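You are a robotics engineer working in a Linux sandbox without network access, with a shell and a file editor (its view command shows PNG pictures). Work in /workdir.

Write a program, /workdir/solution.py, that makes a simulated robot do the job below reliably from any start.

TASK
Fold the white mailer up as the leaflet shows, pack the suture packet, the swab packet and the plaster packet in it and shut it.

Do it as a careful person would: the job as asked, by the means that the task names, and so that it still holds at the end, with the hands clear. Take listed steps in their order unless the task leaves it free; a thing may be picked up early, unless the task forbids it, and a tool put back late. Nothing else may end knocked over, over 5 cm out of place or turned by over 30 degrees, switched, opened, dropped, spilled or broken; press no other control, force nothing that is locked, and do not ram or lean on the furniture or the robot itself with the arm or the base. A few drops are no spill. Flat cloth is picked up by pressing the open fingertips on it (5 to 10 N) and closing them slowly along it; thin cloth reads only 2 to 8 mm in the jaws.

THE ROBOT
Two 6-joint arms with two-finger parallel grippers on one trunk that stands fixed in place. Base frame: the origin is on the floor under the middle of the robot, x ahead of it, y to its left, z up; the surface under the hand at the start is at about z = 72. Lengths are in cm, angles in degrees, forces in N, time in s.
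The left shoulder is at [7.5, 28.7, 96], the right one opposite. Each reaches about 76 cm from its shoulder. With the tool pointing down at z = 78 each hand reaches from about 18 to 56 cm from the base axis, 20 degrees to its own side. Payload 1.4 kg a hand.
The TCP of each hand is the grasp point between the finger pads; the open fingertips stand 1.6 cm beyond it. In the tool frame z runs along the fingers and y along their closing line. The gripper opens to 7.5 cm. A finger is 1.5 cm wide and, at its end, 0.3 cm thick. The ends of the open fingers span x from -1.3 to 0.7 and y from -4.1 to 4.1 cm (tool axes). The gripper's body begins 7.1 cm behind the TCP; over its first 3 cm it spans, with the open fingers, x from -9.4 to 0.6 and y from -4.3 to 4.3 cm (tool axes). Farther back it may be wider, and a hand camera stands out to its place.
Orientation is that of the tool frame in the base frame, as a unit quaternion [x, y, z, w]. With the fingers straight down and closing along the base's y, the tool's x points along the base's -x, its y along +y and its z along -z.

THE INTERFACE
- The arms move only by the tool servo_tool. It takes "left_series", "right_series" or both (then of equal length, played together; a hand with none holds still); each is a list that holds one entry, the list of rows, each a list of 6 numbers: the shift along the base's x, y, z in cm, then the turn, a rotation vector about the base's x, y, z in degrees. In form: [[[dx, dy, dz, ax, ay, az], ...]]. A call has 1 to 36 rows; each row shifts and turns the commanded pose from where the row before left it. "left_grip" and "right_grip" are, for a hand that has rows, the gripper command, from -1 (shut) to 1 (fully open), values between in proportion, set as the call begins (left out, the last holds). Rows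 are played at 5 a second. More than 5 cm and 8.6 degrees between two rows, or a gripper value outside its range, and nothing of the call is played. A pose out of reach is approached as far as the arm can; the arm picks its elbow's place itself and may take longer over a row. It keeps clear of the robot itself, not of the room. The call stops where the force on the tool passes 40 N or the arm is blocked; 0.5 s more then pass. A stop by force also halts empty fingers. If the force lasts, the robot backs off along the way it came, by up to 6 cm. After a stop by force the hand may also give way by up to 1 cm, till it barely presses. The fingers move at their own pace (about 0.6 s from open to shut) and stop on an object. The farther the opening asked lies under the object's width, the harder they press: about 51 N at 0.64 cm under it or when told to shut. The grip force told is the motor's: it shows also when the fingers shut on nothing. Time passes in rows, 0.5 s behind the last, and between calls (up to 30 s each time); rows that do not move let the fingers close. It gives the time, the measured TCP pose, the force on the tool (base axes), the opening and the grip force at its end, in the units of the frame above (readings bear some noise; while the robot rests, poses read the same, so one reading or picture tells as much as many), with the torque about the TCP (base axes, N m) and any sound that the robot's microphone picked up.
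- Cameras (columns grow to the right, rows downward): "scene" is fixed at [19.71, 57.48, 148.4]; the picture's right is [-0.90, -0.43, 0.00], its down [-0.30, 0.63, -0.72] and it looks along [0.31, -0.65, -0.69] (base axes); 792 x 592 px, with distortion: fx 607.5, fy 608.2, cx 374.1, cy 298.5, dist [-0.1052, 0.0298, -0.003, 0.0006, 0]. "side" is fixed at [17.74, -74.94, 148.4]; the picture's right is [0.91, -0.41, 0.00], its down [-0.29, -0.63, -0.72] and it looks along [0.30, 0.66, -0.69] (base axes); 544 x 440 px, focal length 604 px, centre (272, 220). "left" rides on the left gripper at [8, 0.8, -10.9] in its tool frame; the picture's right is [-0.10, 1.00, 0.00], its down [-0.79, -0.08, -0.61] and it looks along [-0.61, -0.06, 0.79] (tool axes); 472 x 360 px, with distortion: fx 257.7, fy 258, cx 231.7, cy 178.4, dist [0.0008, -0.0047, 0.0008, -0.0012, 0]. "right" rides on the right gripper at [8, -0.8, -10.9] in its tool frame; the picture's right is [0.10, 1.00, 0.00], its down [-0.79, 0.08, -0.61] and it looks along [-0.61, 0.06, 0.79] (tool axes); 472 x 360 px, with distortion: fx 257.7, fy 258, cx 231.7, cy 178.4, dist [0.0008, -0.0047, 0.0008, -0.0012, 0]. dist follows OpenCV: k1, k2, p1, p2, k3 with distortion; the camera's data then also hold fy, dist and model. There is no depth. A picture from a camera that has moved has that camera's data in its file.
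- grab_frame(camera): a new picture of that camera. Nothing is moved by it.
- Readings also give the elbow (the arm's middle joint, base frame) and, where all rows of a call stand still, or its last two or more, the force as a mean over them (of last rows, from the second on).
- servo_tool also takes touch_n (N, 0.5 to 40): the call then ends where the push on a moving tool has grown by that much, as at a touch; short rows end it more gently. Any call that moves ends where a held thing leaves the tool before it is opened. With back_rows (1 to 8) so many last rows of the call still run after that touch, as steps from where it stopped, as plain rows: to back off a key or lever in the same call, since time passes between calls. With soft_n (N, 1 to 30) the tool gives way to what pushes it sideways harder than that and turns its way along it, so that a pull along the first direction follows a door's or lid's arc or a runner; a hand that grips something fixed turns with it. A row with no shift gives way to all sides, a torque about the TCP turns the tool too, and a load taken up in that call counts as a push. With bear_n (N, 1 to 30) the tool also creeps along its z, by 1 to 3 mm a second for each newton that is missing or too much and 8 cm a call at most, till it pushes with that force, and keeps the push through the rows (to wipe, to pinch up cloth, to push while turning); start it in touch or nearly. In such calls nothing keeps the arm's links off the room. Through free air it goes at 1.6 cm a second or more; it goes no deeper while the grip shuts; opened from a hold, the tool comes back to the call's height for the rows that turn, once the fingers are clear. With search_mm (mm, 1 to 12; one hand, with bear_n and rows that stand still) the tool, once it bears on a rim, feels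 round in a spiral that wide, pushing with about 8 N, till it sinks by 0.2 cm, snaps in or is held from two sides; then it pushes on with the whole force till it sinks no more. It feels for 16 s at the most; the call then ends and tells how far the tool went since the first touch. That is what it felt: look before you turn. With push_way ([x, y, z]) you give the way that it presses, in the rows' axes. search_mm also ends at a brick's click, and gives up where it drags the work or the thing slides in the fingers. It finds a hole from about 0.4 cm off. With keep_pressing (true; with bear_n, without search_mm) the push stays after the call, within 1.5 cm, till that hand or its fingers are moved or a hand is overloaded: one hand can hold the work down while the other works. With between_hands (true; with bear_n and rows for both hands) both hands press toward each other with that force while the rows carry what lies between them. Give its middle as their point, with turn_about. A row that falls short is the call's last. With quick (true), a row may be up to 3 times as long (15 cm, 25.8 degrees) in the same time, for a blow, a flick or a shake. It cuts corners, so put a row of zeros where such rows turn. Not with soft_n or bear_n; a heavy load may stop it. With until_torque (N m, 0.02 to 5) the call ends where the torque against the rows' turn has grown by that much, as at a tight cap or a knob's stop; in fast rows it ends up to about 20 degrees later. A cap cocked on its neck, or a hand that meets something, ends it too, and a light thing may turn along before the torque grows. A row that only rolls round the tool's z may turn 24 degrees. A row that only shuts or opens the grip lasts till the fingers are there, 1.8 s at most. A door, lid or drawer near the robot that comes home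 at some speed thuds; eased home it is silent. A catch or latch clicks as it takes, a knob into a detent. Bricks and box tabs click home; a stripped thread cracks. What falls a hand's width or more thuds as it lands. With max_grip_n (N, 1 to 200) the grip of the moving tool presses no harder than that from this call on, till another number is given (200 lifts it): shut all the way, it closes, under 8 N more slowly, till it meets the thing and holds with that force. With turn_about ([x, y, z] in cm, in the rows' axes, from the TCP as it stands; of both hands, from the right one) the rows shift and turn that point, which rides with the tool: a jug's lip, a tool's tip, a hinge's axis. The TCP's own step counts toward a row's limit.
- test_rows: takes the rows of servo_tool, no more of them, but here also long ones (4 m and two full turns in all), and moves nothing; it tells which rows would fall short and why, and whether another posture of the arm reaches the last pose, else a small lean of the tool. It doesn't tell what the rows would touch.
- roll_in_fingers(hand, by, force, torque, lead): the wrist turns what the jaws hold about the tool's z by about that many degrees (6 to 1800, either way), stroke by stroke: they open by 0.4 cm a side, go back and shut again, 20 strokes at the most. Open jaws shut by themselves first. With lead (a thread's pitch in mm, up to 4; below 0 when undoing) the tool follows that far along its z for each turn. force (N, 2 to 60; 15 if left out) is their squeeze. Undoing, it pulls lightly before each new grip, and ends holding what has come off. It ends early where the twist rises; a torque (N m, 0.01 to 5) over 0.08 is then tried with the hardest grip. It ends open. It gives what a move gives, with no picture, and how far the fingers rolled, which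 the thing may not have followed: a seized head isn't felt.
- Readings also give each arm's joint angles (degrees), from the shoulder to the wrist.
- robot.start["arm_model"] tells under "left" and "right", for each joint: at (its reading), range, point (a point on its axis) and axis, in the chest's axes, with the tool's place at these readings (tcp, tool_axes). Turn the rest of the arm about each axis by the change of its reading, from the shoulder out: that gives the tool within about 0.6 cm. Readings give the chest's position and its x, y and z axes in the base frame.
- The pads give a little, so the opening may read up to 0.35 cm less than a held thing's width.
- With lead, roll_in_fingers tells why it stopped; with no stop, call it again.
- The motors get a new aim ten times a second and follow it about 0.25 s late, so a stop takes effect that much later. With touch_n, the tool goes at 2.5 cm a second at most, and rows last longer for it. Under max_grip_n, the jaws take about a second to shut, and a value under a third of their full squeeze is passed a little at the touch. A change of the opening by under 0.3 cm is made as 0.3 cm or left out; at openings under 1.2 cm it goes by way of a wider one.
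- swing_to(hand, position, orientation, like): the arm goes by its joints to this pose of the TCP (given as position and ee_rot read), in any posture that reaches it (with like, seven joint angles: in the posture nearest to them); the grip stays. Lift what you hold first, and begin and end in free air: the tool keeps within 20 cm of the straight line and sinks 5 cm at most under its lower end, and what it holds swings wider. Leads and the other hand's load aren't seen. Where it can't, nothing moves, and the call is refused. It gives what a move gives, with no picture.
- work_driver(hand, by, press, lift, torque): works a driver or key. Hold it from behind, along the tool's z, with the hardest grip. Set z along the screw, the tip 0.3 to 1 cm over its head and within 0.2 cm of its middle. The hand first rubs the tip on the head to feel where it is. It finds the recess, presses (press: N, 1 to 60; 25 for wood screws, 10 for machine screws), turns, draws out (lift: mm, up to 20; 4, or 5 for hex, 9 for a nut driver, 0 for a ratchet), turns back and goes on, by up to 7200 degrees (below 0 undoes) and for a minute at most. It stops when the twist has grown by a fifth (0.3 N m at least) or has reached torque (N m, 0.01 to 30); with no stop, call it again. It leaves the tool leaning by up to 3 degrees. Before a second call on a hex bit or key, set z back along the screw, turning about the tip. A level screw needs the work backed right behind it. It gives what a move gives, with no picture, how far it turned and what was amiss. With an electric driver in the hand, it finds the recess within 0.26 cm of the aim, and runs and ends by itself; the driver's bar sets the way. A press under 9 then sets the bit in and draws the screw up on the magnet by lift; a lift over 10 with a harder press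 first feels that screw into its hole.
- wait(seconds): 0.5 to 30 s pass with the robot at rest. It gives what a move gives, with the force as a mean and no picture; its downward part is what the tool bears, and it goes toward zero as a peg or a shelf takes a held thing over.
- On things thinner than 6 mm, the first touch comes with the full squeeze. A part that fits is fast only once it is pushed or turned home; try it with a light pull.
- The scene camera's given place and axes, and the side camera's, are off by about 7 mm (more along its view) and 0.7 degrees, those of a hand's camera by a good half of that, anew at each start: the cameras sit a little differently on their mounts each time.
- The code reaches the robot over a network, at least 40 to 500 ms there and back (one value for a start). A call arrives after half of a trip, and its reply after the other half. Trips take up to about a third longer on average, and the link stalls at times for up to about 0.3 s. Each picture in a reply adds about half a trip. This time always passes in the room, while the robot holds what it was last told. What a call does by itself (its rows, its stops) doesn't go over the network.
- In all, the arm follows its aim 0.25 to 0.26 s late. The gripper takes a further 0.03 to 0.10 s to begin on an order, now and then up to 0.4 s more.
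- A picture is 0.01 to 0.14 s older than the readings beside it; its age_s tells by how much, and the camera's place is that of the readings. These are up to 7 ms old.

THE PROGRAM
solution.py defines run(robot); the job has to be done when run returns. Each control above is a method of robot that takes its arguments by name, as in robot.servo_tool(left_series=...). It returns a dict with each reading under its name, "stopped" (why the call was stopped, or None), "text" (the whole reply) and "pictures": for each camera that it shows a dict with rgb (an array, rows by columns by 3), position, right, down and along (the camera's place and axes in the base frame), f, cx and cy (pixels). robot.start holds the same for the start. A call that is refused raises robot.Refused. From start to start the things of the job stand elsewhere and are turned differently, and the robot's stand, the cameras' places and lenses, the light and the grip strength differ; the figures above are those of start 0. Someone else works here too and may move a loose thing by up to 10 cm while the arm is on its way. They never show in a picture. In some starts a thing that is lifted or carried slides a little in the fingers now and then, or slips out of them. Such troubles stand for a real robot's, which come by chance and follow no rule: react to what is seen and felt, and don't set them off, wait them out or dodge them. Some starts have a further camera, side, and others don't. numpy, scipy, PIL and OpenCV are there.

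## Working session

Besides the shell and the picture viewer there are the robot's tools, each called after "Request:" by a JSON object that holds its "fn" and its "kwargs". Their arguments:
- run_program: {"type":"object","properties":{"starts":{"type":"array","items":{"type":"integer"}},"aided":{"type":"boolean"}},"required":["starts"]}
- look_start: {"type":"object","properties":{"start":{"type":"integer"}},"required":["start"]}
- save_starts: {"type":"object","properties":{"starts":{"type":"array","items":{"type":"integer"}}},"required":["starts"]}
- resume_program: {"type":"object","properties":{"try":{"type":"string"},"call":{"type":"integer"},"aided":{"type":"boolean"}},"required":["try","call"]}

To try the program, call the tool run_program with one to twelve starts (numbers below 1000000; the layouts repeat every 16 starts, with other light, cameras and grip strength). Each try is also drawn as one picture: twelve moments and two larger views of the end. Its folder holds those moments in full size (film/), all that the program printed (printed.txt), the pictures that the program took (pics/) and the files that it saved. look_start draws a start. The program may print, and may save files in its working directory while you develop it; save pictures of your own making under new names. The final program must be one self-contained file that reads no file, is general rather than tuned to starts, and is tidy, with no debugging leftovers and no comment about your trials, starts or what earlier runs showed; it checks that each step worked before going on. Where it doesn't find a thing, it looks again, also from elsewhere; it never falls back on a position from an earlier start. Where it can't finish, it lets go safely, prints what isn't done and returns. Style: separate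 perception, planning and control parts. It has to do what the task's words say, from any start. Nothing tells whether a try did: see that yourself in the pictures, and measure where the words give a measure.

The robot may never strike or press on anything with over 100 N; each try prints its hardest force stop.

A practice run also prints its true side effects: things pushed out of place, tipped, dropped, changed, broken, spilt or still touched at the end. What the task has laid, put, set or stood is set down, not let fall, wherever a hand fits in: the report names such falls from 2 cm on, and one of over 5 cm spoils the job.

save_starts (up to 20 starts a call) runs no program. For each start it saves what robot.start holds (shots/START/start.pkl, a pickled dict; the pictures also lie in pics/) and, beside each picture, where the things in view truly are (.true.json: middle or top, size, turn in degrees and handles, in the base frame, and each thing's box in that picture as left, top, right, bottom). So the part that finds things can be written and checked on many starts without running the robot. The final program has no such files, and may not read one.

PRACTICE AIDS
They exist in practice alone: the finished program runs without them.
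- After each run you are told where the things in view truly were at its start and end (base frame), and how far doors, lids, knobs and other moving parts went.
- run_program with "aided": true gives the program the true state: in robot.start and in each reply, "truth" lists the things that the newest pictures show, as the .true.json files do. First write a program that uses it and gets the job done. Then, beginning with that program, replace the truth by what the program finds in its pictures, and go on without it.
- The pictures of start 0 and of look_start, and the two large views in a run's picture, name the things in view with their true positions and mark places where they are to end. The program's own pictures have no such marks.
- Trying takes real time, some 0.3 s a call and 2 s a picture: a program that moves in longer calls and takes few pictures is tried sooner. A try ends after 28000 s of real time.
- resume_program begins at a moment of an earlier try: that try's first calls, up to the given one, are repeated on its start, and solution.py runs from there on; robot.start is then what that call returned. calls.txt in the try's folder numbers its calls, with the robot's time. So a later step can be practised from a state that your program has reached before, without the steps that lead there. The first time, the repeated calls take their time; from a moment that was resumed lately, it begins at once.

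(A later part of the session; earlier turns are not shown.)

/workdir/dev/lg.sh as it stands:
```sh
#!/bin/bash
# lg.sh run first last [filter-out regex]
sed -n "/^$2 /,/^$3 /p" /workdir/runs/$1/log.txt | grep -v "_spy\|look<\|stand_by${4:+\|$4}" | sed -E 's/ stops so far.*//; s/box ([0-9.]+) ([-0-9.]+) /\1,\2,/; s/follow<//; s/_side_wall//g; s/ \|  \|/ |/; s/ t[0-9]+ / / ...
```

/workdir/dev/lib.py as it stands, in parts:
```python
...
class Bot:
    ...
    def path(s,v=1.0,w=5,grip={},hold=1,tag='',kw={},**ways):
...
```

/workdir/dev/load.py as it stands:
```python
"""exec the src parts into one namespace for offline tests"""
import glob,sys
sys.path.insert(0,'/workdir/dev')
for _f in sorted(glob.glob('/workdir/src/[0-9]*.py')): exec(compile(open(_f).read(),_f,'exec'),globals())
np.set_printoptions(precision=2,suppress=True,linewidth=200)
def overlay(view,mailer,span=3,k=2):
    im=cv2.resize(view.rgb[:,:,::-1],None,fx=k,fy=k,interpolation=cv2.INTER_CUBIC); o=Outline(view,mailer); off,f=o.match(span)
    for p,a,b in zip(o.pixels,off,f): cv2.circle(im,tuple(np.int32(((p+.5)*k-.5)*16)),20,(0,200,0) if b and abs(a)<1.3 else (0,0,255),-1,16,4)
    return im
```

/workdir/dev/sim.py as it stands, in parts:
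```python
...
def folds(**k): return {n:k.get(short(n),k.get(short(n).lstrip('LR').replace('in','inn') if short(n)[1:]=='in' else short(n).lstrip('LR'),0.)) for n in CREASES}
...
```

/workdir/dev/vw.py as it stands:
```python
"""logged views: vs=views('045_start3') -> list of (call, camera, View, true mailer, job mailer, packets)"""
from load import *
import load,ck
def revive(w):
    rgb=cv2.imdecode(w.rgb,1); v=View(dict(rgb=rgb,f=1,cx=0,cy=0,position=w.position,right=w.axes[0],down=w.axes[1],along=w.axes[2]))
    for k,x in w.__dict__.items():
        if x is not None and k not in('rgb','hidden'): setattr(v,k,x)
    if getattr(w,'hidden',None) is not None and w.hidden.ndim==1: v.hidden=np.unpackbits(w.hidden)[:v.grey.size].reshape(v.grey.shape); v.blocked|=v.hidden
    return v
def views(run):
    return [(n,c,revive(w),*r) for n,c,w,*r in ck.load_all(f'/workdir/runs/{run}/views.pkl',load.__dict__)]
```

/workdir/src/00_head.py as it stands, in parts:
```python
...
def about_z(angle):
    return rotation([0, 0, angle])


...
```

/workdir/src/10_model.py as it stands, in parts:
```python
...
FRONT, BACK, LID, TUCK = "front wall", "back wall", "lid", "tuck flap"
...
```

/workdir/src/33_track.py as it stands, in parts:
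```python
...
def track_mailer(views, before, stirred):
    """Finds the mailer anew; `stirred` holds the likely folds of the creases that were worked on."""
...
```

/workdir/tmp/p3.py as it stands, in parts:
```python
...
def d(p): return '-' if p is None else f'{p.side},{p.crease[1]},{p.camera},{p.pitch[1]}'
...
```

```bash
cd /workdir; sed -n 1,90p src/10_model.py; W=150 dev/lg.sh 054_start59 276 335 'look<\|swing' | sed 's/send<follow //; s/held thing left the tool.*//'
```

```text
# ======================================================================================
# The mailer: panels joined by creases
# ======================================================================================

CARD = 0.3
HALF_DEPTH, HALF_WIDTH, HEIGHT = 5.4, 9.32, 6.32
FRONT, BACK, LID, TUCK = "front wall", "back wall", "lid", "tuck flap"


@dataclass
class Panel:
    parent: str
    crease: tuple       # a point (u, v) of the crease that joins it to its parent, on the flat blank
    axis: tuple         # direction (u, v) about which it folds up
    outline: list       # convex outline on the flat blank


def rectangle(u0, u1, v0, v1):
    return [(u0, v0), (u1, v0), (u1, v1), (u0, v1)]


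def part(side, name):
    return f"{SIDE_NAME[side]} {name}"


def make_panels():
    tuck = [(22.2, 7.9), (25.9, 7.85), (26.9, 7.55), (27.6, 6.85), (27.9, 5.85)]
    ear = [(5.85, 9.0), (5.85, 13.7), (6.2, 14.1), (9.95, 14.1), (11.35, 11.7), (11.4, 9.0)]
    wing = [(11.9, 8.25), (12.6, 10.3), (14.2, 12.3), (16.4, 13.75), (19.6, 13.75), (21.45, 8.25)]
    panels = {
        "floor": Panel("", (0, 0), (0, 0), rectangle(-5.4, 5.4, -9.32, 9.32)),
        "front wall": Panel("floor", (-5.4, 0), (0, 1), rectangle(-11.7, -5.4, -9.1, 9.1)),
        "back wall": Panel("floor", (5.4, 0), (0, -1), rectangle(5.4, 11.72, -9.1, 9.1)),
        "lid": Panel("back wall", (11.72, 0), (0, -1), rectangle(11.72, 22.2, -8.35, 8.35)),
        "tuck flap": Panel("lid", (22.2, 0), (0, -1), [(u, -v) for u, v in tuck] + tuck[::-1]),
    }
    for side in (LEFT, RIGHT):
        for name, parent, crease, outline in (
                ("front ear", "front wall", 9.0, [(-u, v) for u, v in ear]),
                ("back ear", "back wall", 9.0, ear),
                ("outer wall", "floor", 9.32, rectangle(-5.52, 5.52, 9.32, 15.64)),
                ("wall top", part(side, "outer wall"), 15.64, rectangle(-5.15, 5.15, 15.64, 16.3)),
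                ("inner wall", part(side, "wall top"), 16.3,
                 [(-5.15, 16.3), (5.15, 16.3), (4.85, 22.5), (-4.85, 22.5)]),
                ("lid wing", "lid", 8.25, wing)):
            panels[part(side, name)] = Panel(parent, (0, side * crease), (side, 0),
                                             [(u, side * v) for u, v in outline])
    for panel in panels.values():
        outline = np.array(panel.outline, float)
        turns_left = cv2.contourArea(np.float32(outline), oriented=True) > 0
        panel.outline = outline if turns_left else outline[::-1]
    return panels


PANELS = make_panels()
CREASES = [name for name in PANELS if name != "floor"]


@dataclass
class Mailer:
    """Where the mailer lies and how far each crease is folded."""
    x: float
    y: float
    yaw: float
    folds: dict = field(default_factory=lambda: dict.fromkeys(CREASES, 0.0))

    @property
    def origin(self):
        return np.array([self.x, self.y, TABLE_Z])

    @property
    def pose(self):
        return np.array([self.x, self.y, self.yaw])

    def moved_to(self, x, y, yaw):
        return replace(self, x=x, y=y, yaw=yaw)

    def bend(self, side):
        """How far a side's inner wall is turned against its outer wall."""
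        return self.folds[part(side, "wall top")] + self.folds[part(side, "inner wall")]

    def is_locked(self, side):
        """A side wall that isn't locked springs back much farther than this."""
        return self.folds[part(side, "outer wall")] > 75

    def fixed_folds(self):
        """The folds that locked side walls hold square."""
        names = ("front ear", "back ear", "outer wall", "wall top", "inner wall")
        return {part(side, name): 90.0 for side in SIDES if self.is_locked(side) for name in names}

276 SEEN 1v 2.6s 0.73/324 d -0.06 0.10 0.1 
277 43.0,0.7,-3 | front=89 | l [-1.1 9.5 6. ] F[-5 -1 -16] op6.5
278 SEEN 1v 2.7s 0.74/345 d -0.06 0.19 -0.0 Rin21+4 
280 43.0,0.7,-3 | r [-1.6 24.2 3.3] F[2 1 -3] op0.0
281 43.0,0.7,-3 | Rfe=85 Rbe=86 Rout=48 | r [-1.6 15.1 7. ] F[-2 -2 4] op0.0
282 43.0,0.7,-3 | Rfe=90 Rbe=90 Rout=90 Rtop=10 Rin=38 | r [-1.2 9.6 5.8] F[4 -10 -7] op3.2
283 43.0,0.7,-2 | Rtop=29 Rin=92 | r [-1.5 9.4 3.7] F[3 -1 -14] op3.3 g5
284 43.0,0.7,-2 | Rout=86 Rtop=80 Rin=52 | r [-1.3 9.3 3.9] F[1 -2 -6] op3.4 g9 STOP 5 arm was blocked (hand on something outside); the co
285 43.1,1.1,-2 | front=84 Rfe=86 Rbe=87 Rout=72 Rtop=51 | r [-0.8 9.6 4.6] F[-2 -1 -1] op5.9
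286 42.8,1.0,-4 | back=77 Rfe=81 Rbe=81 Rout=50 Rtop=43 | r [-2.8 12.7 5.5] F[-1 0 2] op5.9
287 42.8,1.0,-4 | Rtop=40 Rin=47 | r [-2.7 12.7 13.4] F[1 0 3] op5.9
289 42.8,1.0,-4 | front=78 | l [-1.1 9.6 8.6] F[0 0 2] op6.6
290 42.8,1.0,-4 | l [-2.3 13.8 10.6] F[0 1 2] op6.6
292 TROUBLE stopped in row 5 arm was blocked (hand on something outside); the commanded pose is now the measured one
296 SEEN 2v 10.1s 0.89/651 d -0.04 0.06 0.3 
296 MARK locking a side wall
299 42.8,1.0,-4 | l [-4.7 9.3 7.7] F[-1 -1 0] op6.1
300 42.8,1.0,-4 | l [-5.2 9.3 6.2] F[-1 -1 -14] op6.0
301 42.8,1.0,-4 | front=93 | l [-3.8 9.2 6. ] F[3 -1 -16] op6.0
303 42.8,1.0,-4 | r [12.5 6. 16.9] F[-1 -1 1] op0.0
304 42.8,1.0,-4 | back=91 | r [5.9 6.1 18. ] F[-4 1 0] op0.0
305 42.6,1.0,-5 | Lwing=-5 | l [-0.9 9.3 6. ] F[5 0 -21] op6.0
306 42.6,1.0,-5 | r [11.3 16.8 17. ] F[-1 1 3] op0.0
308 SEEN 1v 3.7s 0.82/253 d -0.03 0.12 -0.2 
310 42.6,1.0,-5 | Rfe=87 Rbe=88 | r [-1.5 15.3 4.2] F[2 -1 -2] op3.2
311 42.6,1.0,-6 | Lwing=-2 Rfe=90 Rout=90 Rtop=32 Rin=45 Rwing=-3 | r [-1.2 9.6 5.2] F[2 -5 -2] op3.2
312 42.6,1.0,-6 | Rout=88 Rtop=62 Rin=63 | r [-1.4 9.7 3.6] F[1 -1 -12] op3.3 g4
313 42.6,1.0,-6 | Rtop=81 Rin=58 | r [-2.1 9.7 2.8] F[1 0 -28] op3.4 g11
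314 42.6,1.0,-6 | Rtop=74 Rin=68 | r [-1.4 9.8 3. ] F[0 -1 -1] op3.2 g1
315 42.6,1.0,-6 | lid=-2 Rin=83 | r [-0.8 8.1 2.3] F[1 -3 -3] op3.2
316 42.6,1.0,-6 | Rin=96 | r [-0.7 8.7 2.2] F[-2 3 0] op2.0 g4
317 42.6,1.0,-6 | Rtop=69 Rin=105 | r [-1. 9. 1.9] F[-1 3 2] op1.5 g1
318 send<grip 42.6,1.0,-6 | Rout=90 Rin=111 | r [-1. 9.1 1.9] F[-2 2 0] op0.9 g18
319 42.6,1.0,-6 | r [-1.3 9.4 0.9] F[0 1 -24] op0.9 g20
320 42.6,1.0,-6 | r [-1. 9.1 1. ] F[2 -2 -10] op0.9 g18
321 42.6,1.0,-6 | Rtop=67 Rin=102 | r [-1.3 8.6 1.6] F[0 -1 2] op2.0
322 42.6,1.0,-6 | Rin=106 | r [-1.3 8.8 1.7] F[-2 4 0] op1.5
323 send<grip 42.6,1.0,-6 | Rin=111 | r [-1.3 9.1 1.6] F[-2 3 0] op0.9 g21
324 42.6,1.0,-6 | Rin=107 | r [-1.3 9. 1.6] F[-2 2 1] op1.5
325 send<grip 42.6,1.0,-6 | Rin=111 | r [-1.3 9.1 1.7] F[-1 2 0] op0.9 g14
326 42.6,1.0,-6 | r [-1.6 9.4 0.7] F[-1 1 -24] op0.9 g14
327 42.6,1.0,-6 | r [-1.4 9.2 0.9] F[2 -2 -12] op0.9 g14
328 42.6,1.0,-6 | Lfe=79 Rtop=63 Rin=93 | r [-1.4 8.1 2.4] F[-2 -1 3] op3.2
329 42.6,1.0,-6 T2 | Lout=2 Rout=83 Rtop=49 Rin=77 | r [-1.8 9.9 4.2] F[-1 -2 -2] op3.2 g2
330 42.6,1.0,-6 | r [-2. 9.9 3.4] F[3 -2 -15] op3.3 g8
331 42.6,1.0,-6 | Rtop=54 Rin=74 | r [-2.6 9.8 3. ] F[4 -2 -29] op3.4 g14
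332 42.6,1.0,-6 | Rout=86 Rin=86 | r [-1.6 10. 3. ] F[1 1 -2] op3.2 STOP 8 
333 42.6,1.0,-6 | l [-0.9 9.3 6. ] F[2 -1 -21] op6.0
334 42.6,1.0,-6 | Rin=90 | r [-1.5 9.7 2.7] F[0 0 0] op3.2
335 42.6,1.0,-6 | Rout=88 Rtop=58 Rin=98 | r [-1. 8. 1.9] F[2 -5 -2] op3.2
```

```bash
cd /workdir/dev; cat > ../tmp/t12.py <<'EOF'
import sys; sys.path.insert(0,'/workdir/dev')
from vw import *
import glob,os
for run in sorted(sum([glob.glob(f'/workdir/runs/{a}') for a in sys.argv[1:]],[])):
    for v in views(os.path.basename(run)):
        n,cam,view,T,M,pk,st,fn,ages=v
        if fn=='survey' and 85<st.get(FRONT,0)<89 and T.folds[FRONT]>80 and T.folds[BACK]>80:
            f=track_mailer([view],M,st).mailer
            print(run[-11:],n,'true %.1f %.1f'%(T.folds[FRONT],T.folds[BACK]),'age',ages[FRONT],ages[BACK],'err %.1f %.1f'%(f.folds[FRONT]-T.folds[FRONT],f.folds[BACK]-T.folds[BACK]),'du %.2f'%((f.origin-T.origin)@about_z(T.yaw))[0],flush=True)
EOF
time python3 ../tmp/t12.py '054_*' '053_*'
```

```text
053_start33 274 true 91.8 81.1 age 0 0 err 0.4 -0.3 du -0.01
053_start33 276 true 90.2 84.6 age 0 0 err 0.7 0.6 du 0.01
053_start33 278 true 88.2 87.2 age 0 0 err 0.4 0.1 du 0.11
053_start33 324 true 92.6 85.7 age 0 0 err -0.7 -1.1 du -0.01
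053_start33 326 true 89.3 89.8 age 0 0 err 0.8 -1.5 du -0.00
053_start34 317 true 90.7 88.0 age 0 0 err -0.6 -1.0 du -0.03
053_start35 235 true 91.9 83.9 age 0 0 err -0.7 -0.8 du -0.13
053_start35 237 true 90.2 87.0 age 0 0 err -1.0 -0.5 du -0.02
053_start35 239 true 88.4 89.1 age 0 0 err 1.0 -0.3 du -0.04
053_start35 276 true 85.2 87.7 age 0 0 err -0.8 -0.5 du 0.09
053_start35 278 true 87.9 91.7 age 0 0 err -0.0 -1.2 du 0.02
053_start36 358 true 80.1 91.3 age 0 0 err 0.2 -0.1 du -0.00
053_start38 308 true 81.4 86.8 age 0 0 err -0.3 -0.1 du 0.07
053_start38 310 true 84.8 91.9 age 0 0 err 0.7 -0.3 du -0.00
053_start38 318 true 92.6 80.8 age 0 0 err -0.8 0.2 du -0.03
053_start38 320 true 88.8 83.9 age 0 0 err -0.6 -1.0 du 0.01
053_start38 322 true 90.1 88.1 age 0 0 err -0.7 -0.5 du 0.02
053_start38 362 true 81.6 85.8 age 0 0 err 0.8 -1.0 du -0.00
053_start38 364 true 82.6 92.5 age 0 0 err 1.1 -4.0 du -0.04
053_start38 366 true 81.7 92.6 age 0 0 err 0.1 -1.2 du -0.06
053_start38 368 true 81.6 92.6 age 0 0 err -0.0 -1.0 du -0.16
053_start38 376 true 92.6 80.7 age 0 0 err 0.7 -2.0 du -0.22
053_start38 384 true 92.6 80.7 age 0 0 err 0.5 -1.8 du -0.11
053_start38 464 true 84.3 84.5 age 0 0 err 0.3 -0.8 du -0.06
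053_start38 466 true 81.6 92.6 age 0 0 err 0.2 -4.7 du -0.08
053_start38 468 true 81.6 92.6 age 0 0 err 0.1 -2.9 du -0.04
053_start38 470 true 81.6 92.6 age 0 0 err -0.3 -1.6 du -0.05
053_start38 489 true 81.5 86.9 age 0 0 err -0.3 -0.2 du -0.08
053_start38 491 true 82.8 91.2 age 0 0 err 0.0 -0.8 du -0.07
053_start38 493 true 86.5 90.0 age 0 0 err 0.2 -0.6 du -0.09
053_start38 495 true 87.4 91.7 age 0 0 err 0.4 -0.7 du -0.10
053_start38 524 true 91.4 88.8 age 0 0 err 0.4 -0.4 du -0.04
053_start38 526 true 91.1 87.8 age 0 0 err 0.6 -0.3 du -0.03
053_start38 528 true 88.6 88.1 age 0 0 err -0.1 -0.4 du 0.05
053_start40 389 true 91.0 86.7 age 0 0 err 3.6 -0.5 du 0.07
053_start40 391 true 86.1 89.8 age 0 0 err -0.1 -0.4 du 0.11
053_start40 393 true 89.8 87.6 age 0 0 err 0.7 -0.4 du 0.06
053_start43 284 true 91.3 81.7 age 0 0 err 0.5 -0.7 du -0.06
053_start43 286 true 88.8 83.1 age 0 0 err 0.5 -1.7 du -0.13
053_start43 288 true 89.1 86.6 age 0 0 err 0.4 0.0 du -0.05
053_start43 290 true 87.9 88.4 age 0 0 err 0.1 -0.4 du -0.08
053_start45 258 true 92.7 80.5 age 0 0 err -0.0 0.3 du -0.10
053_start45 260 true 88.4 85.7 age 0 0 err 0.4 -0.3 du -0.22
053_start45 262 true 89.1 88.7 age 0 0 err 0.1 -0.6 du 0.05
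053_start45 311 true 84.2 89.6 age 0 0 err -0.4 -0.9 du 0.08
053_start45 313 true 88.7 91.9 age 0 0 err -0.0 -2.5 du 0.15
053_start45 497 true 92.6 81.2 age 0 0 err -1.3 -1.0 du 0.03
053_start45 499 true 89.3 83.0 age 0 0 err 0.3 -0.6 du 0.09
053_start45 501 true 89.9 87.9 age 0 0 err 0.8 -1.1 du 0.18
053_start45 503 true 88.6 90.0 age 0 0 err 0.3 -1.4 du 0.01
053_start46 311 true 91.5 87.2 age 0 0 err -0.7 -0.3 du -0.07
053_start46 359 true 85.9 92.5 age 0 0 err 1.7 -3.8 du -0.28
054_start50 257 true 92.2 92.1 age 0 0 err -1.8 -0.4 du -0.12
054_start53 269 true 92.5 88.6 age 0 0 err 1.0 -1.0 du -0.01
054_start53 271 true 89.8 88.2 age 0 0 err 0.3 0.2 du -0.05
054_start59 276 true 92.5 89.6 age 0 0 err 0.7 0.0 du -0.06
054_start59 278 true 88.6 89.4 age 0 0 err -0.1 0.3 du -0.06
054_start59 308 true 91.3 92.5 age 0 0 err 0.8 -1.0 du -0.03
054_start59 406 true 92.4 91.3 age 0 0 err -19.3 -1.2 du -0.22
054_start59 418 true 92.5 90.9 age 0 0 err 2.7 -3.0 du -0.15
054_start59 420 true 89.2 89.9 age 0 0 err 3.8 -1.1 du -0.19
054_start59 422 true 86.6 88.7 age 0 0 err -0.1 -6.4 du -0.16
054_start59 436 true 92.3 91.5 age 0 0 err 3.5 -0.7 du -0.18
054_start59 438 true 88.5 90.1 age 0 0 err -0.3 -0.8 du -0.12
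054_start60 280 true 92.5 90.5 age 0 0 err -1.6 0.3 du -0.12
054_start60 377 true 92.1 92.1 age 0 0 err -2.5 -0.0 du -0.02
054_start60 469 true 91.7 92.5 age 0 0 err 1.7 -4.6 du 0.04
054_start61 268 true 91.6 89.3 age 0 0 err 1.0 0.5 du 0.07
054_start61 270 true 87.3 89.2 age 0 0 err -0.4 0.9 du 0.01
real	0m51.082s
user	0m49.745s
sys	0m1.459s
```

```bash
cd /workdir; grep "BEARINGS" runs/054_start52/log.txt; W=170 dev/lg.sh 054_start52 54 400 'look<\|swing' | sed 's/send<follow //; s/the commanded pose.*//' | head -120
```

```text
54 BEARINGS off [-1.4 -1.  -1.2] station [36.  0.  0.] ['scene', 'side'] sut 1.5 swa 1.3 pla 2.2
54 SEEN 2v 1.4s 0.99/558 [49.3 -15.5 -177.2] 
54 BEARINGS off [-1.4 -1. -1.2] station [36. 0. 0.] ['scene', 'side'] sut 1.5 swa 1.3 pla 2.2
cal [0. 0.3 0.3 2.7 -2.8 3.7 -0.2 0. -0.6 0.2 -0.1 -0.1 0.4 0.4 -0.6 -0.1 -0.8 -0. ]
cal [-0.3 0.5 0.3 2.6 0.7 -1.1 0.3 -0.2 0.3 -0.2 0.1 0.1 -0.4 -0.4 -0.1 0.1 -0.8 -0.3]
54 MARK creasing an inner wall
54 MARK laying the mailer straight
54 MARK moving the suture packet aside
57 49.3,-15.5,-177 | l [1.1 -43.5 4.1] F[-3 1 -1] op7.5
58 49.3,-15.5,-177 | l [0.1 -42.8 1.2] F[-4 1 -1] op7.5
59 send<grip 49.3,-15.5,-177 | l [-0. -42.7 1.2] F[-4 1 -2] op4.7 g10
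60 49.3,-15.5,-177 | l [0.4 -42.7 4.9] F[1 0 2] op4.7 g10
61 49.3,-15.5,-177 | l [-5.6 -47.7 5.4] F[-6 0 -1] op4.7 g10
62 49.3,-15.5,-177 | l [-5.7 -47.7 1.3] F[0 0 -1] op4.7 g10
63 send<grip 49.3,-15.5,-177 | l [-5.8 -47.7 1.3] F[0 0 -1] op7.5
64 49.3,-15.5,-177 | l [-3.7 -47.7 9.9] F[6 -1 0] op7.5
65 MARK moving the swab packet aside
68 49.3,-15.5,-177 | l [-6.7 -28. 3.8] F[-2 0 -1] op7.5
69 49.3,-15.5,-177 | l [-7.9 -28. 1.7] F[-4 1 -2] op7.5
70 send<grip 49.3,-15.5,-177 | l [-8. -28. 1.6] F[-3 0 -2] op5.3 g9
71 49.3,-15.5,-177 | l [-7.3 -28.3 4.5] F[-1 -2 2] op5.3 g10
72 49.3,-15.5,-177 | l [7.9 -50.5 5.1] F[5 -2 1] op5.3 g10
73 49.3,-15.5,-177 | l [7.9 -50.3 1.4] F[-1 1 -6] op5.3 g10
74 send<grip 49.3,-15.5,-177 | l [7.6 -50.4 1.3] F[0 0 -2] op7.5
75 49.3,-15.5,-177 | l [9.8 -50.4 10.1] F[1 -1 2] op7.5
79 SEEN 2v 1.4s 0.99/559 d -0.02 -0.04 0.0 
79 MARK laying the mailer straight
82 49.3,-15.5,-177 | r [-4.4 -5.5 1.9] F[3 0 0] op7.5
83 49.3,-15.5,-177 | r [-3.9 -5.2 1.5] F[-2 -1 -2] op7.5 STOP 3 force on the tool passed its limit at 40 N (the readings are from after the stop); the command
83 TROUBLE stopped in row 3 force on the tool passed its limit at 40 N (the readings are from after the stop); 
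84 49.3,-15.5,-177 | r [-7.9 -5.5 1.1] F[5 -1 1] op7.5
85 49.3,-15.5,-177 | r [-7.4 -5.6 4.7] F[-2 -1 2] op7.5
86 49.3,-15.5,-177 | r [-8.3 -5.6 14.1] F[-1 0 2] op7.5
90 SEEN 2v 1.4s 0.99/558 d 0.03 -0.05 0.0 
90 MARK laying the mailer straight
93 49.3,-15.5,-177 | r [-5.2 -5.4 2.3] F[-5 1 -1] op7.5
94 49.3,-15.5,-177 | r [-3.4 -5.3 -0.4] F[5 0 0] op7.5 STOP 10 force on the tool passed its limit at 40 N (the readings are from after the stop); the commande
94 TROUBLE stopped in row 10 force on the tool passed its limit at 40 N (the readings are from after the stop); 
95 49.4,-15.5,-177 | r [-8.6 -5.4 0.7] F[-7 0 -2] op7.5
96 49.4,-15.5,-177 | r [-6.1 -5.6 1.1] F[-10 1 4] op7.5
97 49.4,-15.5,-177 | r [-11.2 -5.3 14.9] F[-2 1 3] op7.5
101 SEEN 2v 2.0s 0.99/561 d -0.08 -0.01 0.2 
101 MARK laying the mailer straight
104 49.4,-15.5,-177 | r [-5. -5.4 2.3] F[1 0 0] op7.5
105 49.4,-15.5,-177 | r [-5.1 -5.1 0.8] F[5 -1 0] op7.5 STOP 7 force on the tool passed its limit at 40 N (the readings are from after the stop); the commande
105 TROUBLE stopped in row 7 force on the tool passed its limit at 40 N (the readings are from after the stop); 
106 49.4,-15.5,-177 | r [-9. -5.4 0.8] F[-9 1 0] op7.5
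107 49.4,-15.5,-177 | r [-6.7 -5.6 2.6] F[-8 0 2] op7.5
108 49.4,-15.5,-177 | r [-9.8 -5.4 15.8] F[1 0 1] op7.5
112 SEEN 2v 1.9s 0.99/560 d -0.06 0.01 0.1 
112 MARK laying the mailer straight
115 49.4,-15.5,-177 | r [-3.9 -5.6 0.7] F[-24 3 -4] op7.5
116 49.4,-15.5,-177 | r [-3. -5.3 -0. ] F[5 0 0] op7.5 STOP 9 force on the tool passed its limit at 40 N (the readings are from after the stop); the commanded
116 TROUBLE stopped in row 9 force on the tool passed its limit at 40 N (the readings are from after the stop); 
117 49.5,-15.5,-177 | r [-7.6 -5.5 0.5] F[1 0 -1] op7.5
118 49.5,-15.5,-177 | r [-7.5 -5.5 2.8] F[-14 1 2] op7.5
119 49.5,-15.5,-177 | r [-10.1 -5.6 13.7] F[-3 0 4] op7.5
123 SEEN 2v 2.1s 0.99/568 d -0.08 -0.05 0.3 
123 MARK laying the mailer straight
126 49.5,-15.5,-177 | r [-6. -5.4 3. ] F[0 -1 -1] op7.5
127 49.5,-15.5,-177 | r [-3.4 -5.5 -0.5] F[-1 1 -23] op7.4
128 49.6,-15.5,-177 | r [-6.7 -5.6 0. ] F[-1 1 -19] op2.2 g4
129 47.2,-15.4,179 | r [-6.5 -5.6 1. ] F[-1 1 -3] op0.0 STOP 16 arm was blocked; 
129 TROUBLE stopped in row 16 arm was blocked; 
130 47.2,-15.4,179 | r [-6.9 -5.7 1.6] F[0 2 -2] op2.5
131 46.5,-15.2,179 | r [-3.3 -4.9 2.4] F[2 0 3] op2.5
132 46.5,-15.2,179 | r [-3.4 -5. 13.7] F[0 0 2] op2.5
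136 SEEN 2v 6.8s 0.99/563 d -0.04 0.06 0.1 
136 MARK laying the mailer straight
139 46.5,-15.2,179 | r [-4.7 -5.4 1.8] F[0 0 -1] op7.5
140 46.5,-15.2,179 | r [-4.4 -5.3 0.2] F[-4 3 -26] op7.4
141 46.5,-15.2,179 | r [-5.4 -5.2 0. ] F[5 0 -21] op6.0 g16
142 46.3,-15.2,178 | front=3 | r [-5.9 -5.2 1.2] F[0 1 -1] op0.2 STOP 16 arm was blocked (hand on something outside); 
142 TROUBLE stopped in row 16 arm was blocked (hand on something outside); 
143 46.4,-15.1,178 | r [-6.1 -5.5 1.6] F[0 1 0] op2.7
144 45.7,-15.0,177 | r [-3. -4.3 2.9] F[2 0 3] op2.7
145 45.7,-15.0,177 | r [-3.2 -4.2 14. ] F[0 1 3] op2.7
149 SEEN 2v 1.8s 0.99/550 d 0.03 0.05 0.9 
149 MARK laying the mailer straight
152 45.7,-15.0,177 | r [-4.7 -5.4 1.8] F[-1 0 -1] op7.5
153 45.7,-15.0,177 | r [-4.3 -5.3 0.2] F[-3 1 -27] op7.4
154 45.8,-15.0,177 | r [-5.1 -5.3 -0. ] F[4 0 -21] op6.1 g16
155 45.2,-14.9,176 | r [-5.3 -5.2 0.4] F[1 0 -13] op1.2
156 45.2,-14.9,176 | r [-5.4 -5.3 0.5] F[0 0 -2] op3.2
157 44.9,-14.9,176 | r [-5.4 -5.3 0.5] F[0 -1 1] op5.1
158 45.0,-14.8,177 | r [-4.8 -5.3 0.5] F[-5 1 -1] op7.1
159 45.0,-14.8,176 | r [-4.1 -5.3 9.1] F[0 0 2] op7.5
163 SEEN 2v 2.0s 0.98/550 d 0.04 0.02 1.0 
163 MARK laying the mailer straight
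166 45.0,-14.8,176 | r [-4.8 -5.5 1.9] F[-1 0 -1] op7.5
167 45.0,-14.8,176 | r [-4.7 -5.3 0.3] F[-7 1 -27] op7.4
168 45.2,-14.8,177 | r [-5.4 -5.3 0.1] F[3 0 -22] op6.0 g16
169 44.8,-14.7,175 | r [-5.2 -5.3 0.4] F[1 0 -14] op1.7
170 44.8,-14.8,175 | r [-5.4 -5.2 0.5] F[0 -1 -2] op3.6
171 44.5,-14.7,175 | r [-5.5 -5.3 0.6] F[0 0 0] op5.6
172 44.7,-14.6,175 | r [-4.9 -5.3 0.5] F[-5 1 -2] op7.5
173 44.7,-14.6,175 | r [-4.1 -5.3 9. ] F[-1 -1 2] op7.5
177 SEEN 2v 1.8s 0.98/549 d 0.03 0.09 0.6 
177 MARK laying the mailer straight
180 44.7,-14.6,175 | r [-4.6 -5.5 1.8] F[-1 0 -1] op7.5
181 44.7,-14.6,175 | r [-4.2 -5.3 0. ] F[2 2 -26] op7.5
182 44.7,-14.6,175 | front=6 | r [-4.2 -5.3 0.1] F[5 1 -20] op7.0 g9
183 44.6,-14.6,175 | front=10 | r [-4.5 -5.2 0.4] F[1 0 -14] op3.0
184 44.6,-14.6,175 | r [-4.7 -5.2 0.6] F[-2 0 -3] op5.0
185 44.5,-14.6,175 | r [-4.7 -5.2 0.6] F[0 0 1] op7.0
186 44.5,-14.6,175 | r [-4.3 -5.2 0.5] F[-5 2 -3] op7.5
187 44.5,-14.6,175 | r [-3.5 -5.1 9.1] F[-2 -1 2] op7.5
191 SEEN 2v 1.5s 0.98/553 d 0.03 0.07 0.4 
191 MARK laying the mailer straight
194 44.5,-14.6,175 | r [-4.8 -5.5 1.9] F[1 1 -1] op7.5
195 44.5,-14.6,175 | r [-4.1 -5.3 0. ] F[0 1 -27] op7.5
196 44.5,-14.6,175 | r [-4.1 -5.2 0. ] F[5 0 -20] op7.0 g6
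197 44.2,-14.5,174 | front=61 | r [-5. -5.2 0.4] F[2 2 -17] op5.8 g13
198 44.2,-14.5,174 | front=28 | r [-5.2 -5.2 0.6] F[1 0 -2] op7.4
199 44.1,-14.5,174 | r [-5.1 -5.2 0.6] F[0 1 -1] op7.5
200 44.0,-14.4,174 | r [-4.5 -5.2 0.5] F[-4 1 -2] op7.5
201 43.9,-14.4,174 | r [-3.8 -5.1 9.3] F[-2 1 1] op7.5
205 SEEN 2v 1.4s 0.98/540 d -0.04 0.05 0.8 
205 MARK laying the mailer straight
208 43.9,-14.4,174 | r [-4.2 -5.5 2.1] F[1 0 -2] op7.5
209 43.9,-14.4,174 | r [-3.6 -5.3 -0. ] F[1 1 -27] op7.5
```

```bash
cd /workdir; cat src/20_arm.py | sed -n 1,140p; grep "BEARINGS\|^cal" runs/053_start36/log.txt; W=150 dev/lg.sh 053_start36 54 200 'look<\|swing\|_packet\|set_down\|grip<' | sed 's/the commanded pose.*//' | head -50
```

```text
# ======================================================================================
# The arms: kinematics, and how the true pose differs from the one that is read
# ======================================================================================

JOINTS = [0, 1, 3, 4, 5, 6]                                     # of the seven that are listed
STIFFNESS = np.array([75, 80, 72, 13, 11, 9.0])                 # N m per rad
FRICTION_LAG = np.array([0.35, 1.16, 0.85, 0.77, 0.68, 0.7])    # reading behind the command
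BACKLASH = np.array([0.17, 0.08, 0.03, 0.04, 0.11, 0.09])       # link behind the reading
SAG = np.array([0, 0.02, 0, 0.3, 1.3, 0.4])                     # reading off the command, deg per N m
FLEX = np.array([0, 0.04, -0.03, 0.5, 1.15, 0])                 # link off the reading, deg per N m
COMPLIANCE = np.degrees(1 / STIFFNESS) + FLEX                   # link off the command, deg per N m of a push
# Spread of what calibration finds: joint zeros, camera mount (shift, turn), arm foot (shift, turn).
CALIBRATION_SPREAD = np.repeat([0.8, 2.5, 0.3, 0.35, 1.2, 0.8], 3)
# Sections of a finger, from its end up: z, least and greatest x, and thickness, in the tool frame.
FINGER = ((1.6, -0.85, 0.25, 0.24), (0, -2.2, 0.3, 0.6), (-2.7, -4.5, 0.45, 1.5), (-5.2, -9.2, 0.6, 2.35),
          (-7.1, -9.4, 0.6, 2.35))
HAND_CORNERS = np.array([(x, y, z) for x, y, z in ((9, 1.5, -10), (9.5, 1.5, -13), (-9.4, 6, -6), (0.6, 6, -6))
                         for y in (-y, y)])
BEAM_CORNER = 16, 87    # x and z of its upper front edge


def hand_shapes(opening):
    """Convex pieces of the fingers and the gripper's body, in the tool frame."""
    pieces = [[(x, way * (opening / 2 + y), z) for z, *xs, thickness in pair for x in xs for y in (0, thickness)]
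              for way in (1, -1) for pair in zip(FINGER, FINGER[1:])]
    return np.array([*pieces, [(x, y, z) for x in (-9.4, 0.6) for y in (-4.3, 4.3) for z in (-7.1, -10)]])


class Arm:
    def __init__(self, start, side):
        model = start["arm_model"][SIDE_NAME[side]]
        chest, axes = np.array(start["chest position"]), np.array(start["chest axes"])
        self.home = np.array(model["at"])[JOINTS]
        self.limits = np.array(model["range"], float)[JOINTS].T
        self.limits[0, 2] = 20      # the elbow stays short of where the arm is stretched
        self.points = np.array(model["point"])[JOINTS] @ axes + chest
        self.axes = unit(np.array(model["axis"])[JOINTS] @ axes)
        self.tcp = np.array(model["tcp"]) @ axes + chest
        self.tool = Rotation.from_matrix((np.array(model["tool_axes"]) @ axes).T).as_matrix()
        self.errors = np.zeros(len(CALIBRATION_SPREAD))

    def chain(self, q):
        """TCP, tool axes, and a point and the direction of each joint's axis."""
        turn, shift, points, axes = np.eye(3), np.zeros(3), [], []
        for point, axis, angle in zip(self.points, self.axes, q - self.home):
            points.append(turn @ point + shift)
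            axes.append(turn @ axis)
            turn = turn @ rotation(axis * angle)
            shift = points[-1] - turn @ point
        return turn @ self.tcp + shift, turn @ self.tool, np.array(points), np.array(axes)

    def pose(self, q):
        return self.chain(q)[:2]

    def solve(self, point, turn, q, at, limits):
        """Joint angles near q that bring the hand's point `at` to a pose; None if it is out of reach.

        Where a joint is at the end of its range, the hand may lean a little off the wanted turn.
        """
        low, high = limits + [[2], [-2]]
        for lever in (15, 1.5):
            for _ in range(25):
                tcp, tool, points, axes = self.chain(q)
                reached, twist = tcp + tool @ at, rotvec_of(turn @ tool.T)
                error = np.r_[point - reached, lever * np.radians(twist)]
                if np.linalg.norm(error) < 0.01:
                    return q
                jacobian = np.vstack([np.cross(axes, reached - points).T, lever * axes.T])
                for _ in range(2):
                    step = np.degrees(jacobian.T @ np.linalg.solve(jacobian @ jacobian.T + 0.3 * np.eye(6), error))
                    jacobian[:, (q <= low) & (step < 0) | (q >= high) & (step > 0)] = 0
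                q = np.clip(q + step * min(1, 25 / (np.abs(step).max() + 1e-9)), low, high)
                if np.abs(step).max() < 0.003:
                    break
        return q if np.linalg.norm(point - reached) < 0.2 and np.linalg.norm(twist) < 12 else None

    def torques(self, q, point, force):
        """What each joint bears when a force acts on the hand at a point."""
        _, _, points, axes = self.chain(q)
        return np.cross(axes, point - points) @ force / 100

    def weight_torques(self, q):
        tcp, tool, points, axes = self.chain(q)
        masses = ((1, 1.0, (points[1] + points[2]) / 2), (2, 1.1, (points[2] + points[3]) / 2),
                  (3, 0.5, 0.8 * points[3] + 0.2 * tcp), (5, 0.8, tcp + tool @ [-3, 0, -12]))
        return sum(np.cross(axes, middle - points)[:, 2] * (np.arange(6) <= link) * -0.0981 * mass
                   for link, mass, middle in masses)

    def joint_errors(self, q, moving):
        return self.errors[:6] + FLEX * self.weight_torques(q) - BACKLASH * moving

    def true_pose(self, q, moving):
        """Where the TCP truly is at these readings; `moving` tells each joint's last direction."""
        tcp, tool = self.pose(q + self.joint_errors(q, moving))
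        foot, tilt = self.points[0], rotation(self.errors[15:])
        return foot + self.errors[12:15] + tilt @ (tcp - foot), tilt @ tool

    def readings_for(self, point, turn, q, at):
        """Readings near q at which the hand's point `at` truly has this pose, backlash aside."""
        foot, tilt = self.points[0], rotation(self.errors[15:])
        errors = self.joint_errors(q, 0)
        found = self.solve(foot + tilt.T @ (point - foot - self.errors[12:15]), tilt.T @ turn, q + errors, at,
                           self.limits + errors)
        return None if found is None else found - errors

    def shortfall(self, goal, spare=1.2):
        """By how much the hand has to lean off a waypoint to get there with some reach to spare; inf if it can't."""
        point = goal.point + spare * unit(goal.point - self.points[1])
        q = self.solve(point, goal.turn, self.home, goal.at, self.limits + [[4], [-4]])
        return np.inf if q is None or self.near_trunk(q) else np.linalg.norm(rotvec_of(goal.turn @ self.pose(q)[1].T))

    def has_room_to_press(self, goal):
        """A hard push takes the command well beyond the hand, both outward and toward the trunk."""
        return np.isfinite(self.shortfall(goal, 4.5) + self.shortfall(replace(goal, point=goal.point - [2.5, 0, 0])))

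    def reaches(self, *waypoints, slack=1):
        return all(self.shortfall(goal) < slack for goal in waypoints)

    def near_trunk(self, q):
        """How far the hand is too near to the beam that carries the arms."""
        tcp, tool = self.pose(q)
        x, _, z = (tcp + HAND_CORNERS @ tool.T).T
        return max(np.minimum(BEAM_CORNER[0] - x, BEAM_CORNER[1] - z).max() + 3, 0)

    def clear_of_trunk(self, q):
        tcp, tool = self.pose(q)
        found = self.solve(tcp + [self.near_trunk(q), 0, 0], tool, q, np.zeros(3), self.limits)
        return q if found is None else found

    def true_camera(self, view):
        """Place and axes (rows) of the hand's camera when it took this view."""
        tcp, tool = view.read_pose
        true_tcp, true_tool = self.true_pose(view.joints, view.moving)
        offset = tool.T @ (view.read_position - tcp) + self.errors[6:9]
        return true_tcp + true_tool @ offset, view.read_axes @ tool @ (true_tool @ rotation(self.errors[9:12])).T

    def calibrate(self, sightings):
        """Fits the arm's errors to (view, found camera place, found axes, covariance) of several views."""
        for _ in range(4):
            normal, right = np.diag(CALIBRATION_SPREAD ** -2), -self.errors / CALIBRATION_SPREAD ** 2
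54 BEARINGS off [-0.9 -0.2 -0.1] station [36.  0.  0.] ['scene', 'side'] sut 1.3 swa 1.1 pla 0.8
cal [-0.6  0.5  0.1  2.7 -2.9  3.2 -0.5 -0.1  0.5  0.2  0.  -0.  -0.3  0.4 -0.6 -0.2 -1.   0.6]
cal [ 0.2  0.4  0.3  2.4  0.7 -0.5  0.4  0.2 -0.1  0.2 -0.4 -0.1  0.3 -0.4  0.   0.1 -0.6  0.2]
54 SEEN 2v 1.4s 0.99/558 [49.8 -14.7 -176.1] 
54 BEARINGS off [-0.9 -0.2 -0.1] station [36. 0. 0.] ['scene', 'side'] sut 1.3 swa 1.1 pla 0.8
cal [-0.6 0.5 0.1 2.7 -2.9 3.2 -0.5 -0.1 0.5 0.2 0. -0. -0.3 0.4 -0.6 -0.2 -1. 0.6]
cal [0.2 0.4 0.3 2.4 0.7 -0.5 0.4 0.2 -0.1 0.2 -0.4 -0.1 0.3 -0.4 0. 0.1 -0.6 0.2]
54 MARK creasing an inner wall
54 MARK laying the mailer straight
54 MARK moving the suture packet aside
57 approach 49.8,-14.7,-176 | l [0.9 -43.4 4.2] F[0 1 -2] op7.5
61 approach 49.8,-14.7,-176 | l [-5.1 -46.9 5.4] F[-5 1 0] op4.7 g10
65 MARK moving the swab packet aside
68 approach 49.8,-14.7,-176 | l [-6.8 -27.8 4.2] F[-7 3 0] op7.5
72 approach 49.8,-14.7,-176 | l [7.9 -50.5 5. ] F[4 -1 2] op5.3 g9
79 SEEN 2v 1.6s 0.99/556 d 0.03 -0.05 0.0 
79 MARK laying the mailer straight
82 approach 49.8,-14.7,-176 | r [-5.6 -5.5 7.4] F[-14 2 1] op7.5 right hand out of reach, approached as far as the arm can:row 1 (row 1: the arm can't
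82 TROUBLE a hand fell short of its pose
83 back_off 49.8,-14.7,-176 | r [-9.4 -5.4 7.5] F[-4 0 1] op7.5
84 back_off 49.8,-14.7,-176 | r [-10.3 -5.3 11. ] F[1 0 2] op7.5
85 back_off 49.8,-14.7,-176 | r [-11.3 -5.3 15.5] F[1 0 1] op7.5
89 SEEN 2v 2.3s 0.99/565 d -0.02 -0.02 0.1 
89 MARK laying the mailer straight
92 approach 49.8,-14.7,-176 | r [-2.8 -5.6 0.8] F[-23 2 -3] op7.5
93 pinch_fold 49.8,-14.6,-176 | r [-3.7 -5.5 1.1] F[-16 1 -6] op7.5 STOP 10 arm was blocked (hand on something outside); 
93 TROUBLE stopped in row 10 arm was blocked (hand on something outside); 
94 back_off 49.8,-14.6,-176 | r [-7.5 -5.7 0.5] F[-20 2 -4] op7.5
95 back_off 49.7,-14.6,-176 | r [-8.5 -5.8 3.9] F[-7 0 2] op7.5
96 back_off 49.7,-14.6,-176 | r [-9.3 -5.5 7. ] F[-11 2 4] op7.5 right hand out of reach, approached as far as the arm can:row 3 (row 3: the arm can't
100 SEEN 2v 2.2s 0.99/570 d -0.04 0.08 0.0 
100 MARK laying the mailer straight
103 approach 49.7,-14.6,-176 | r [-3.1 -5.5 1.2] F[-12 0 1] op7.5
104 pinch_fold 49.7,-14.6,-176 | r [-2.9 -5.5 0.7] F[0 1 -20] op7.5
105 pinch_fold 49.7,-14.7,-177 | r [-8.4 -5.5 0.2] F[-2 0 -18] op0.0
105 TROUBLE the right hand can't reach [56. -19. 72.]
106 back_off 49.5,-14.7,-177 | r [-9.5 -6. -0.3] F[1 0 -18] op2.5
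107 back_off 48.8,-14.8,-178 | r [-9.1 -5.7 0. ] F[-2 -1 -9] op2.5 g2
108 back_off 47.1,-14.9,180 | r [-5.3 -6.9 6.3] F[7 -1 2] op2.5
112 SEEN 2v 2.2s 0.99/537 d 0.00 0.04 0.7 
112 MARK laying the mailer straight
115 approach 47.1,-14.9,180 | r [-2.9 -6.4 1.3] F[-5 2 -8] op7.5
116 pinch_fold 47.5,-14.6,-179 | r [-2.6 -6.3 1.6] F[-6 1 -3] op7.5 STOP 10 arm was blocked (hand on something outside); 
116 TROUBLE stopped in row 10 arm was blocked (hand on something outside); 
117 back_off 47.5,-14.6,-179 | r [-6.5 -6.5 0.8] F[5 1 -3] op7.5
118 back_off 47.5,-14.6,-179 | r [-7.5 -6.5 5. ] F[-5 1 0] op7.5
119 back_off 47.5,-14.6,-179 | r [-6.2 -6.5 12.4] F[7 0 1] op7.5
123 SEEN 2v 1.9s 0.99/556 d -0.05 0.11 -0.1 
123 MARK laying the mailer straight
126 approach 47.5,-14.6,-179 | r [-4.6 -5.6 1.5] F[-1 1 -3] op7.5
127 pinch_fold 47.5,-14.6,-179 | r [-4.4 -5.4 0.1] F[-4 1 -28] op7.5
128 pinch_fold 47.5,-14.6,-179 | r [-5.4 -5.4 -0. ] F[5 1 -21] op6.1 g15
129 pinch_fold 47.5,-14.6,180 | front=52 | r [-5.7 -5.2 1.4] F[-1 0 -4] op5.6 g8 STOP 16 arm was blocked (hand on something outside); the commanded po
```

```bash
cd /workdir; cat > tmp/ls.py <<'EOF'
import re,glob,sys
for run in sorted(sum([glob.glob(f'/workdir/runs/{a}_*') for a in sys.argv[1:]],[])):
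    out=[]; cur=None; f=0; box=''
    for l in open(run+'/log.txt'):
        if 'MARK' in l:
            if cur and 'laying' in cur[0]: out.append(cur[1]+f'>{f}')
            if 'locking' in l or 'folding the ears' in l: break
            cur=[l,box+' ']
        elif cur:
            m=re.search(r'box ([\d.]+) (-?[\d.]+) (-?\d+)',l)
            if m: box=f'({float(m[1]):.0f},{float(m[2]):.0f},{m[3]})'
            m=re.search(r'front=(-?\d+)',l)
            if m and 'SEEN' not in l: f=int(m[1])
            if 'TROUBLE' in l: cur[1]+='!'
    print(run[-11:],'L%d'%(int(run.split('start')[1])%16),' '.join(out))
EOF
python3 tmp/ls.py 053 054; cat tmp/p3.py
```

```text
053_start33 L1 (39,-19,7) >0 (38,-19,7) >23 (38,-19,8) >70 (38,-19,7) >70
053_start34 L2 (34,12,12) >0 (35,12,12) >13 (35,12,12) >32 (36,12,10) >81 (36,12,12) >81
053_start35 L3 (35,6,-2) >25 (36,6,-2) >77 (37,6,-3) >77
053_start36 L4 (51,-14,-176) >0 (50,-15,-176) !>0 (50,-15,-176) !>0 (50,-15,-176) !>0 (47,-15,180) !>0 (48,-15,-179) !>22 (46,-14,179) !>25 (46,-14,179) !>32 (45,-14,176) !>51 (42,-13,172) !>72 (38,-14,173) >72 (36,-2,23) >72
053_start37 L5 (41,8,23) >0 (42,8,23) >24 (42,8,21) >76 (42,8,21) >76
053_start38 L6 (45,-14,-63) >0 (46,-14,-63) >22 (46,-15,-62) >46 (46,-16,-60) >81 (47,-17,-61) >81
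053_start39 L7 (38,-6,-20) >0 (38,-7,-20) >24 (38,-7,-18) >77 (39,-7,-19) >77
053_start40 L8 (42,-15,16) >0 (43,-14,17) >22 (43,-14,17) >70 (43,-14,15) >70
053_start43 L11 (44,-12,2) >0 (43,-12,1) >26 (44,-12,3) >26 (40,-10,4) >74 (41,-10,4) >71
053_start45 L13 (36,-4,-19) >0 (36,-4,-18) >24 (37,-4,-16) >78 (38,-5,-20) >78
053_start46 L14 (36,1,125) >0 (36,0,124) !>22 (35,1,122) >47 (35,2,122) !>67 (34,6,120) >67 (36,-1,17) >65
053_start47 L15 (34,7,0) >0 (35,7,0) !>0 (35,7,0) !>0 (35,7,0) !>0 (35,7,0) !>0 (35,7,0) !>0 (35,7,0) !>0 (35,7,0) !>0 (35,7,0) !>0 (35,7,0) !>0 (35,7,0) !>0 (35,7,0) !>0
054_start48 L0 (44,-10,-6) >0 (44,-10,-7) >20 (44,-10,-7) >52 (44,-10,-7) >76 (46,-11,-13) >76
054_start50 L2 (34,12,12) >0 (35,12,12) >9 (36,12,13) >27 (36,12,14) >80 (37,12,14) >80
054_start52 L4 (51,-14,-176) >0 (49,-16,-177) !>0 (49,-16,-177) !>0 (49,-16,-177) !>0 (49,-16,-177) !>0 (50,-16,-177) !>0 (46,-15,179) !>3 (46,-15,177) >3 (45,-15,176) >3 (45,-15,175) >10 (44,-15,175) >28 (44,-14,174) !>65
054_start53 L5 (41,8,23) >0 (42,8,23) >24 (42,7,21) >70 (42,8,19) >70
054_start54 L6 (45,-14,-63) >0 (46,-14,-62) >23 (46,-14,-60) >50 (47,-15,-59) !>62 (48,-18,-57) >60
054_start55 L7 (38,-6,-20) >0 (38,-6,-20) >25 (38,-6,-17) >78 (39,-7,-17) >78
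054_start56 L8 (42,-15,16) >0 (42,-15,15) >22 (42,-15,15) >68 (42,-15,14) >68
054_start59 L11 (44,-12,2) >0 (44,-12,2) >26 (44,-12,3) >26 (44,-12,3) >78 (44,-12,1) >78
054_start60 L12 (49,-18,106) >0 (49,-18,106) >10 (49,-17,105) >29 (48,-16,104) >80 (48,-16,106) >80 (37,-1,15) >80
054_start61 L13 (36,-4,-19) >0 (36,-4,-19) >23 (37,-4,-19) >72 (38,-5,-19) >72
054_start62 L14 (36,1,125) >0 (35,1,125) >4 (35,1,123) >4 (35,1,120) >4 (35,2,118) >4 (35,2,120) >4 (35,3,118) >7 (34,4,116) >9 (34,5,115) >14 (34,6,113) >31 (34,7,114) >76 (34,8,109) >77 (35,-0,1) >77
054_start63 L15 (34,7,0) >0 (35,7,0) >0 (37,7,0) >24 (36,7,-2) >77 (37,7,1) >77
import sys; sys.path.insert(0,'/workdir/dev')
from kinbot import *
import time
ideal()
bot=KinBot(3); arms={s:Arm(bot.st,s) for s in SIDES}
L=[(44,-10,-6),(39,-19,7),(34,12,12),(35,6,-2),(51,-15,184),(41,8,23),(45,-14,-63),(38,-6,-20),(42,-15,16),(39,10,-5),(39,-7,1),(44,-12,2),(49,-18,106),(36,-4,-19),(36,1,125),(34,7,0)]
def d(p): return '-' if p is None else f'{p.side},{p.crease[1]},{p.camera},{p.pitch[1]}'
for i,l in enumerate(L):
    t=time.time(); print(i,l,*[d(front_wall_pinch(arms,Mailer(l[0]+dx,l[1],l[2]))) for dx in(-1,0,1,2)],round(time.time()-t,1),flush=True)
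```

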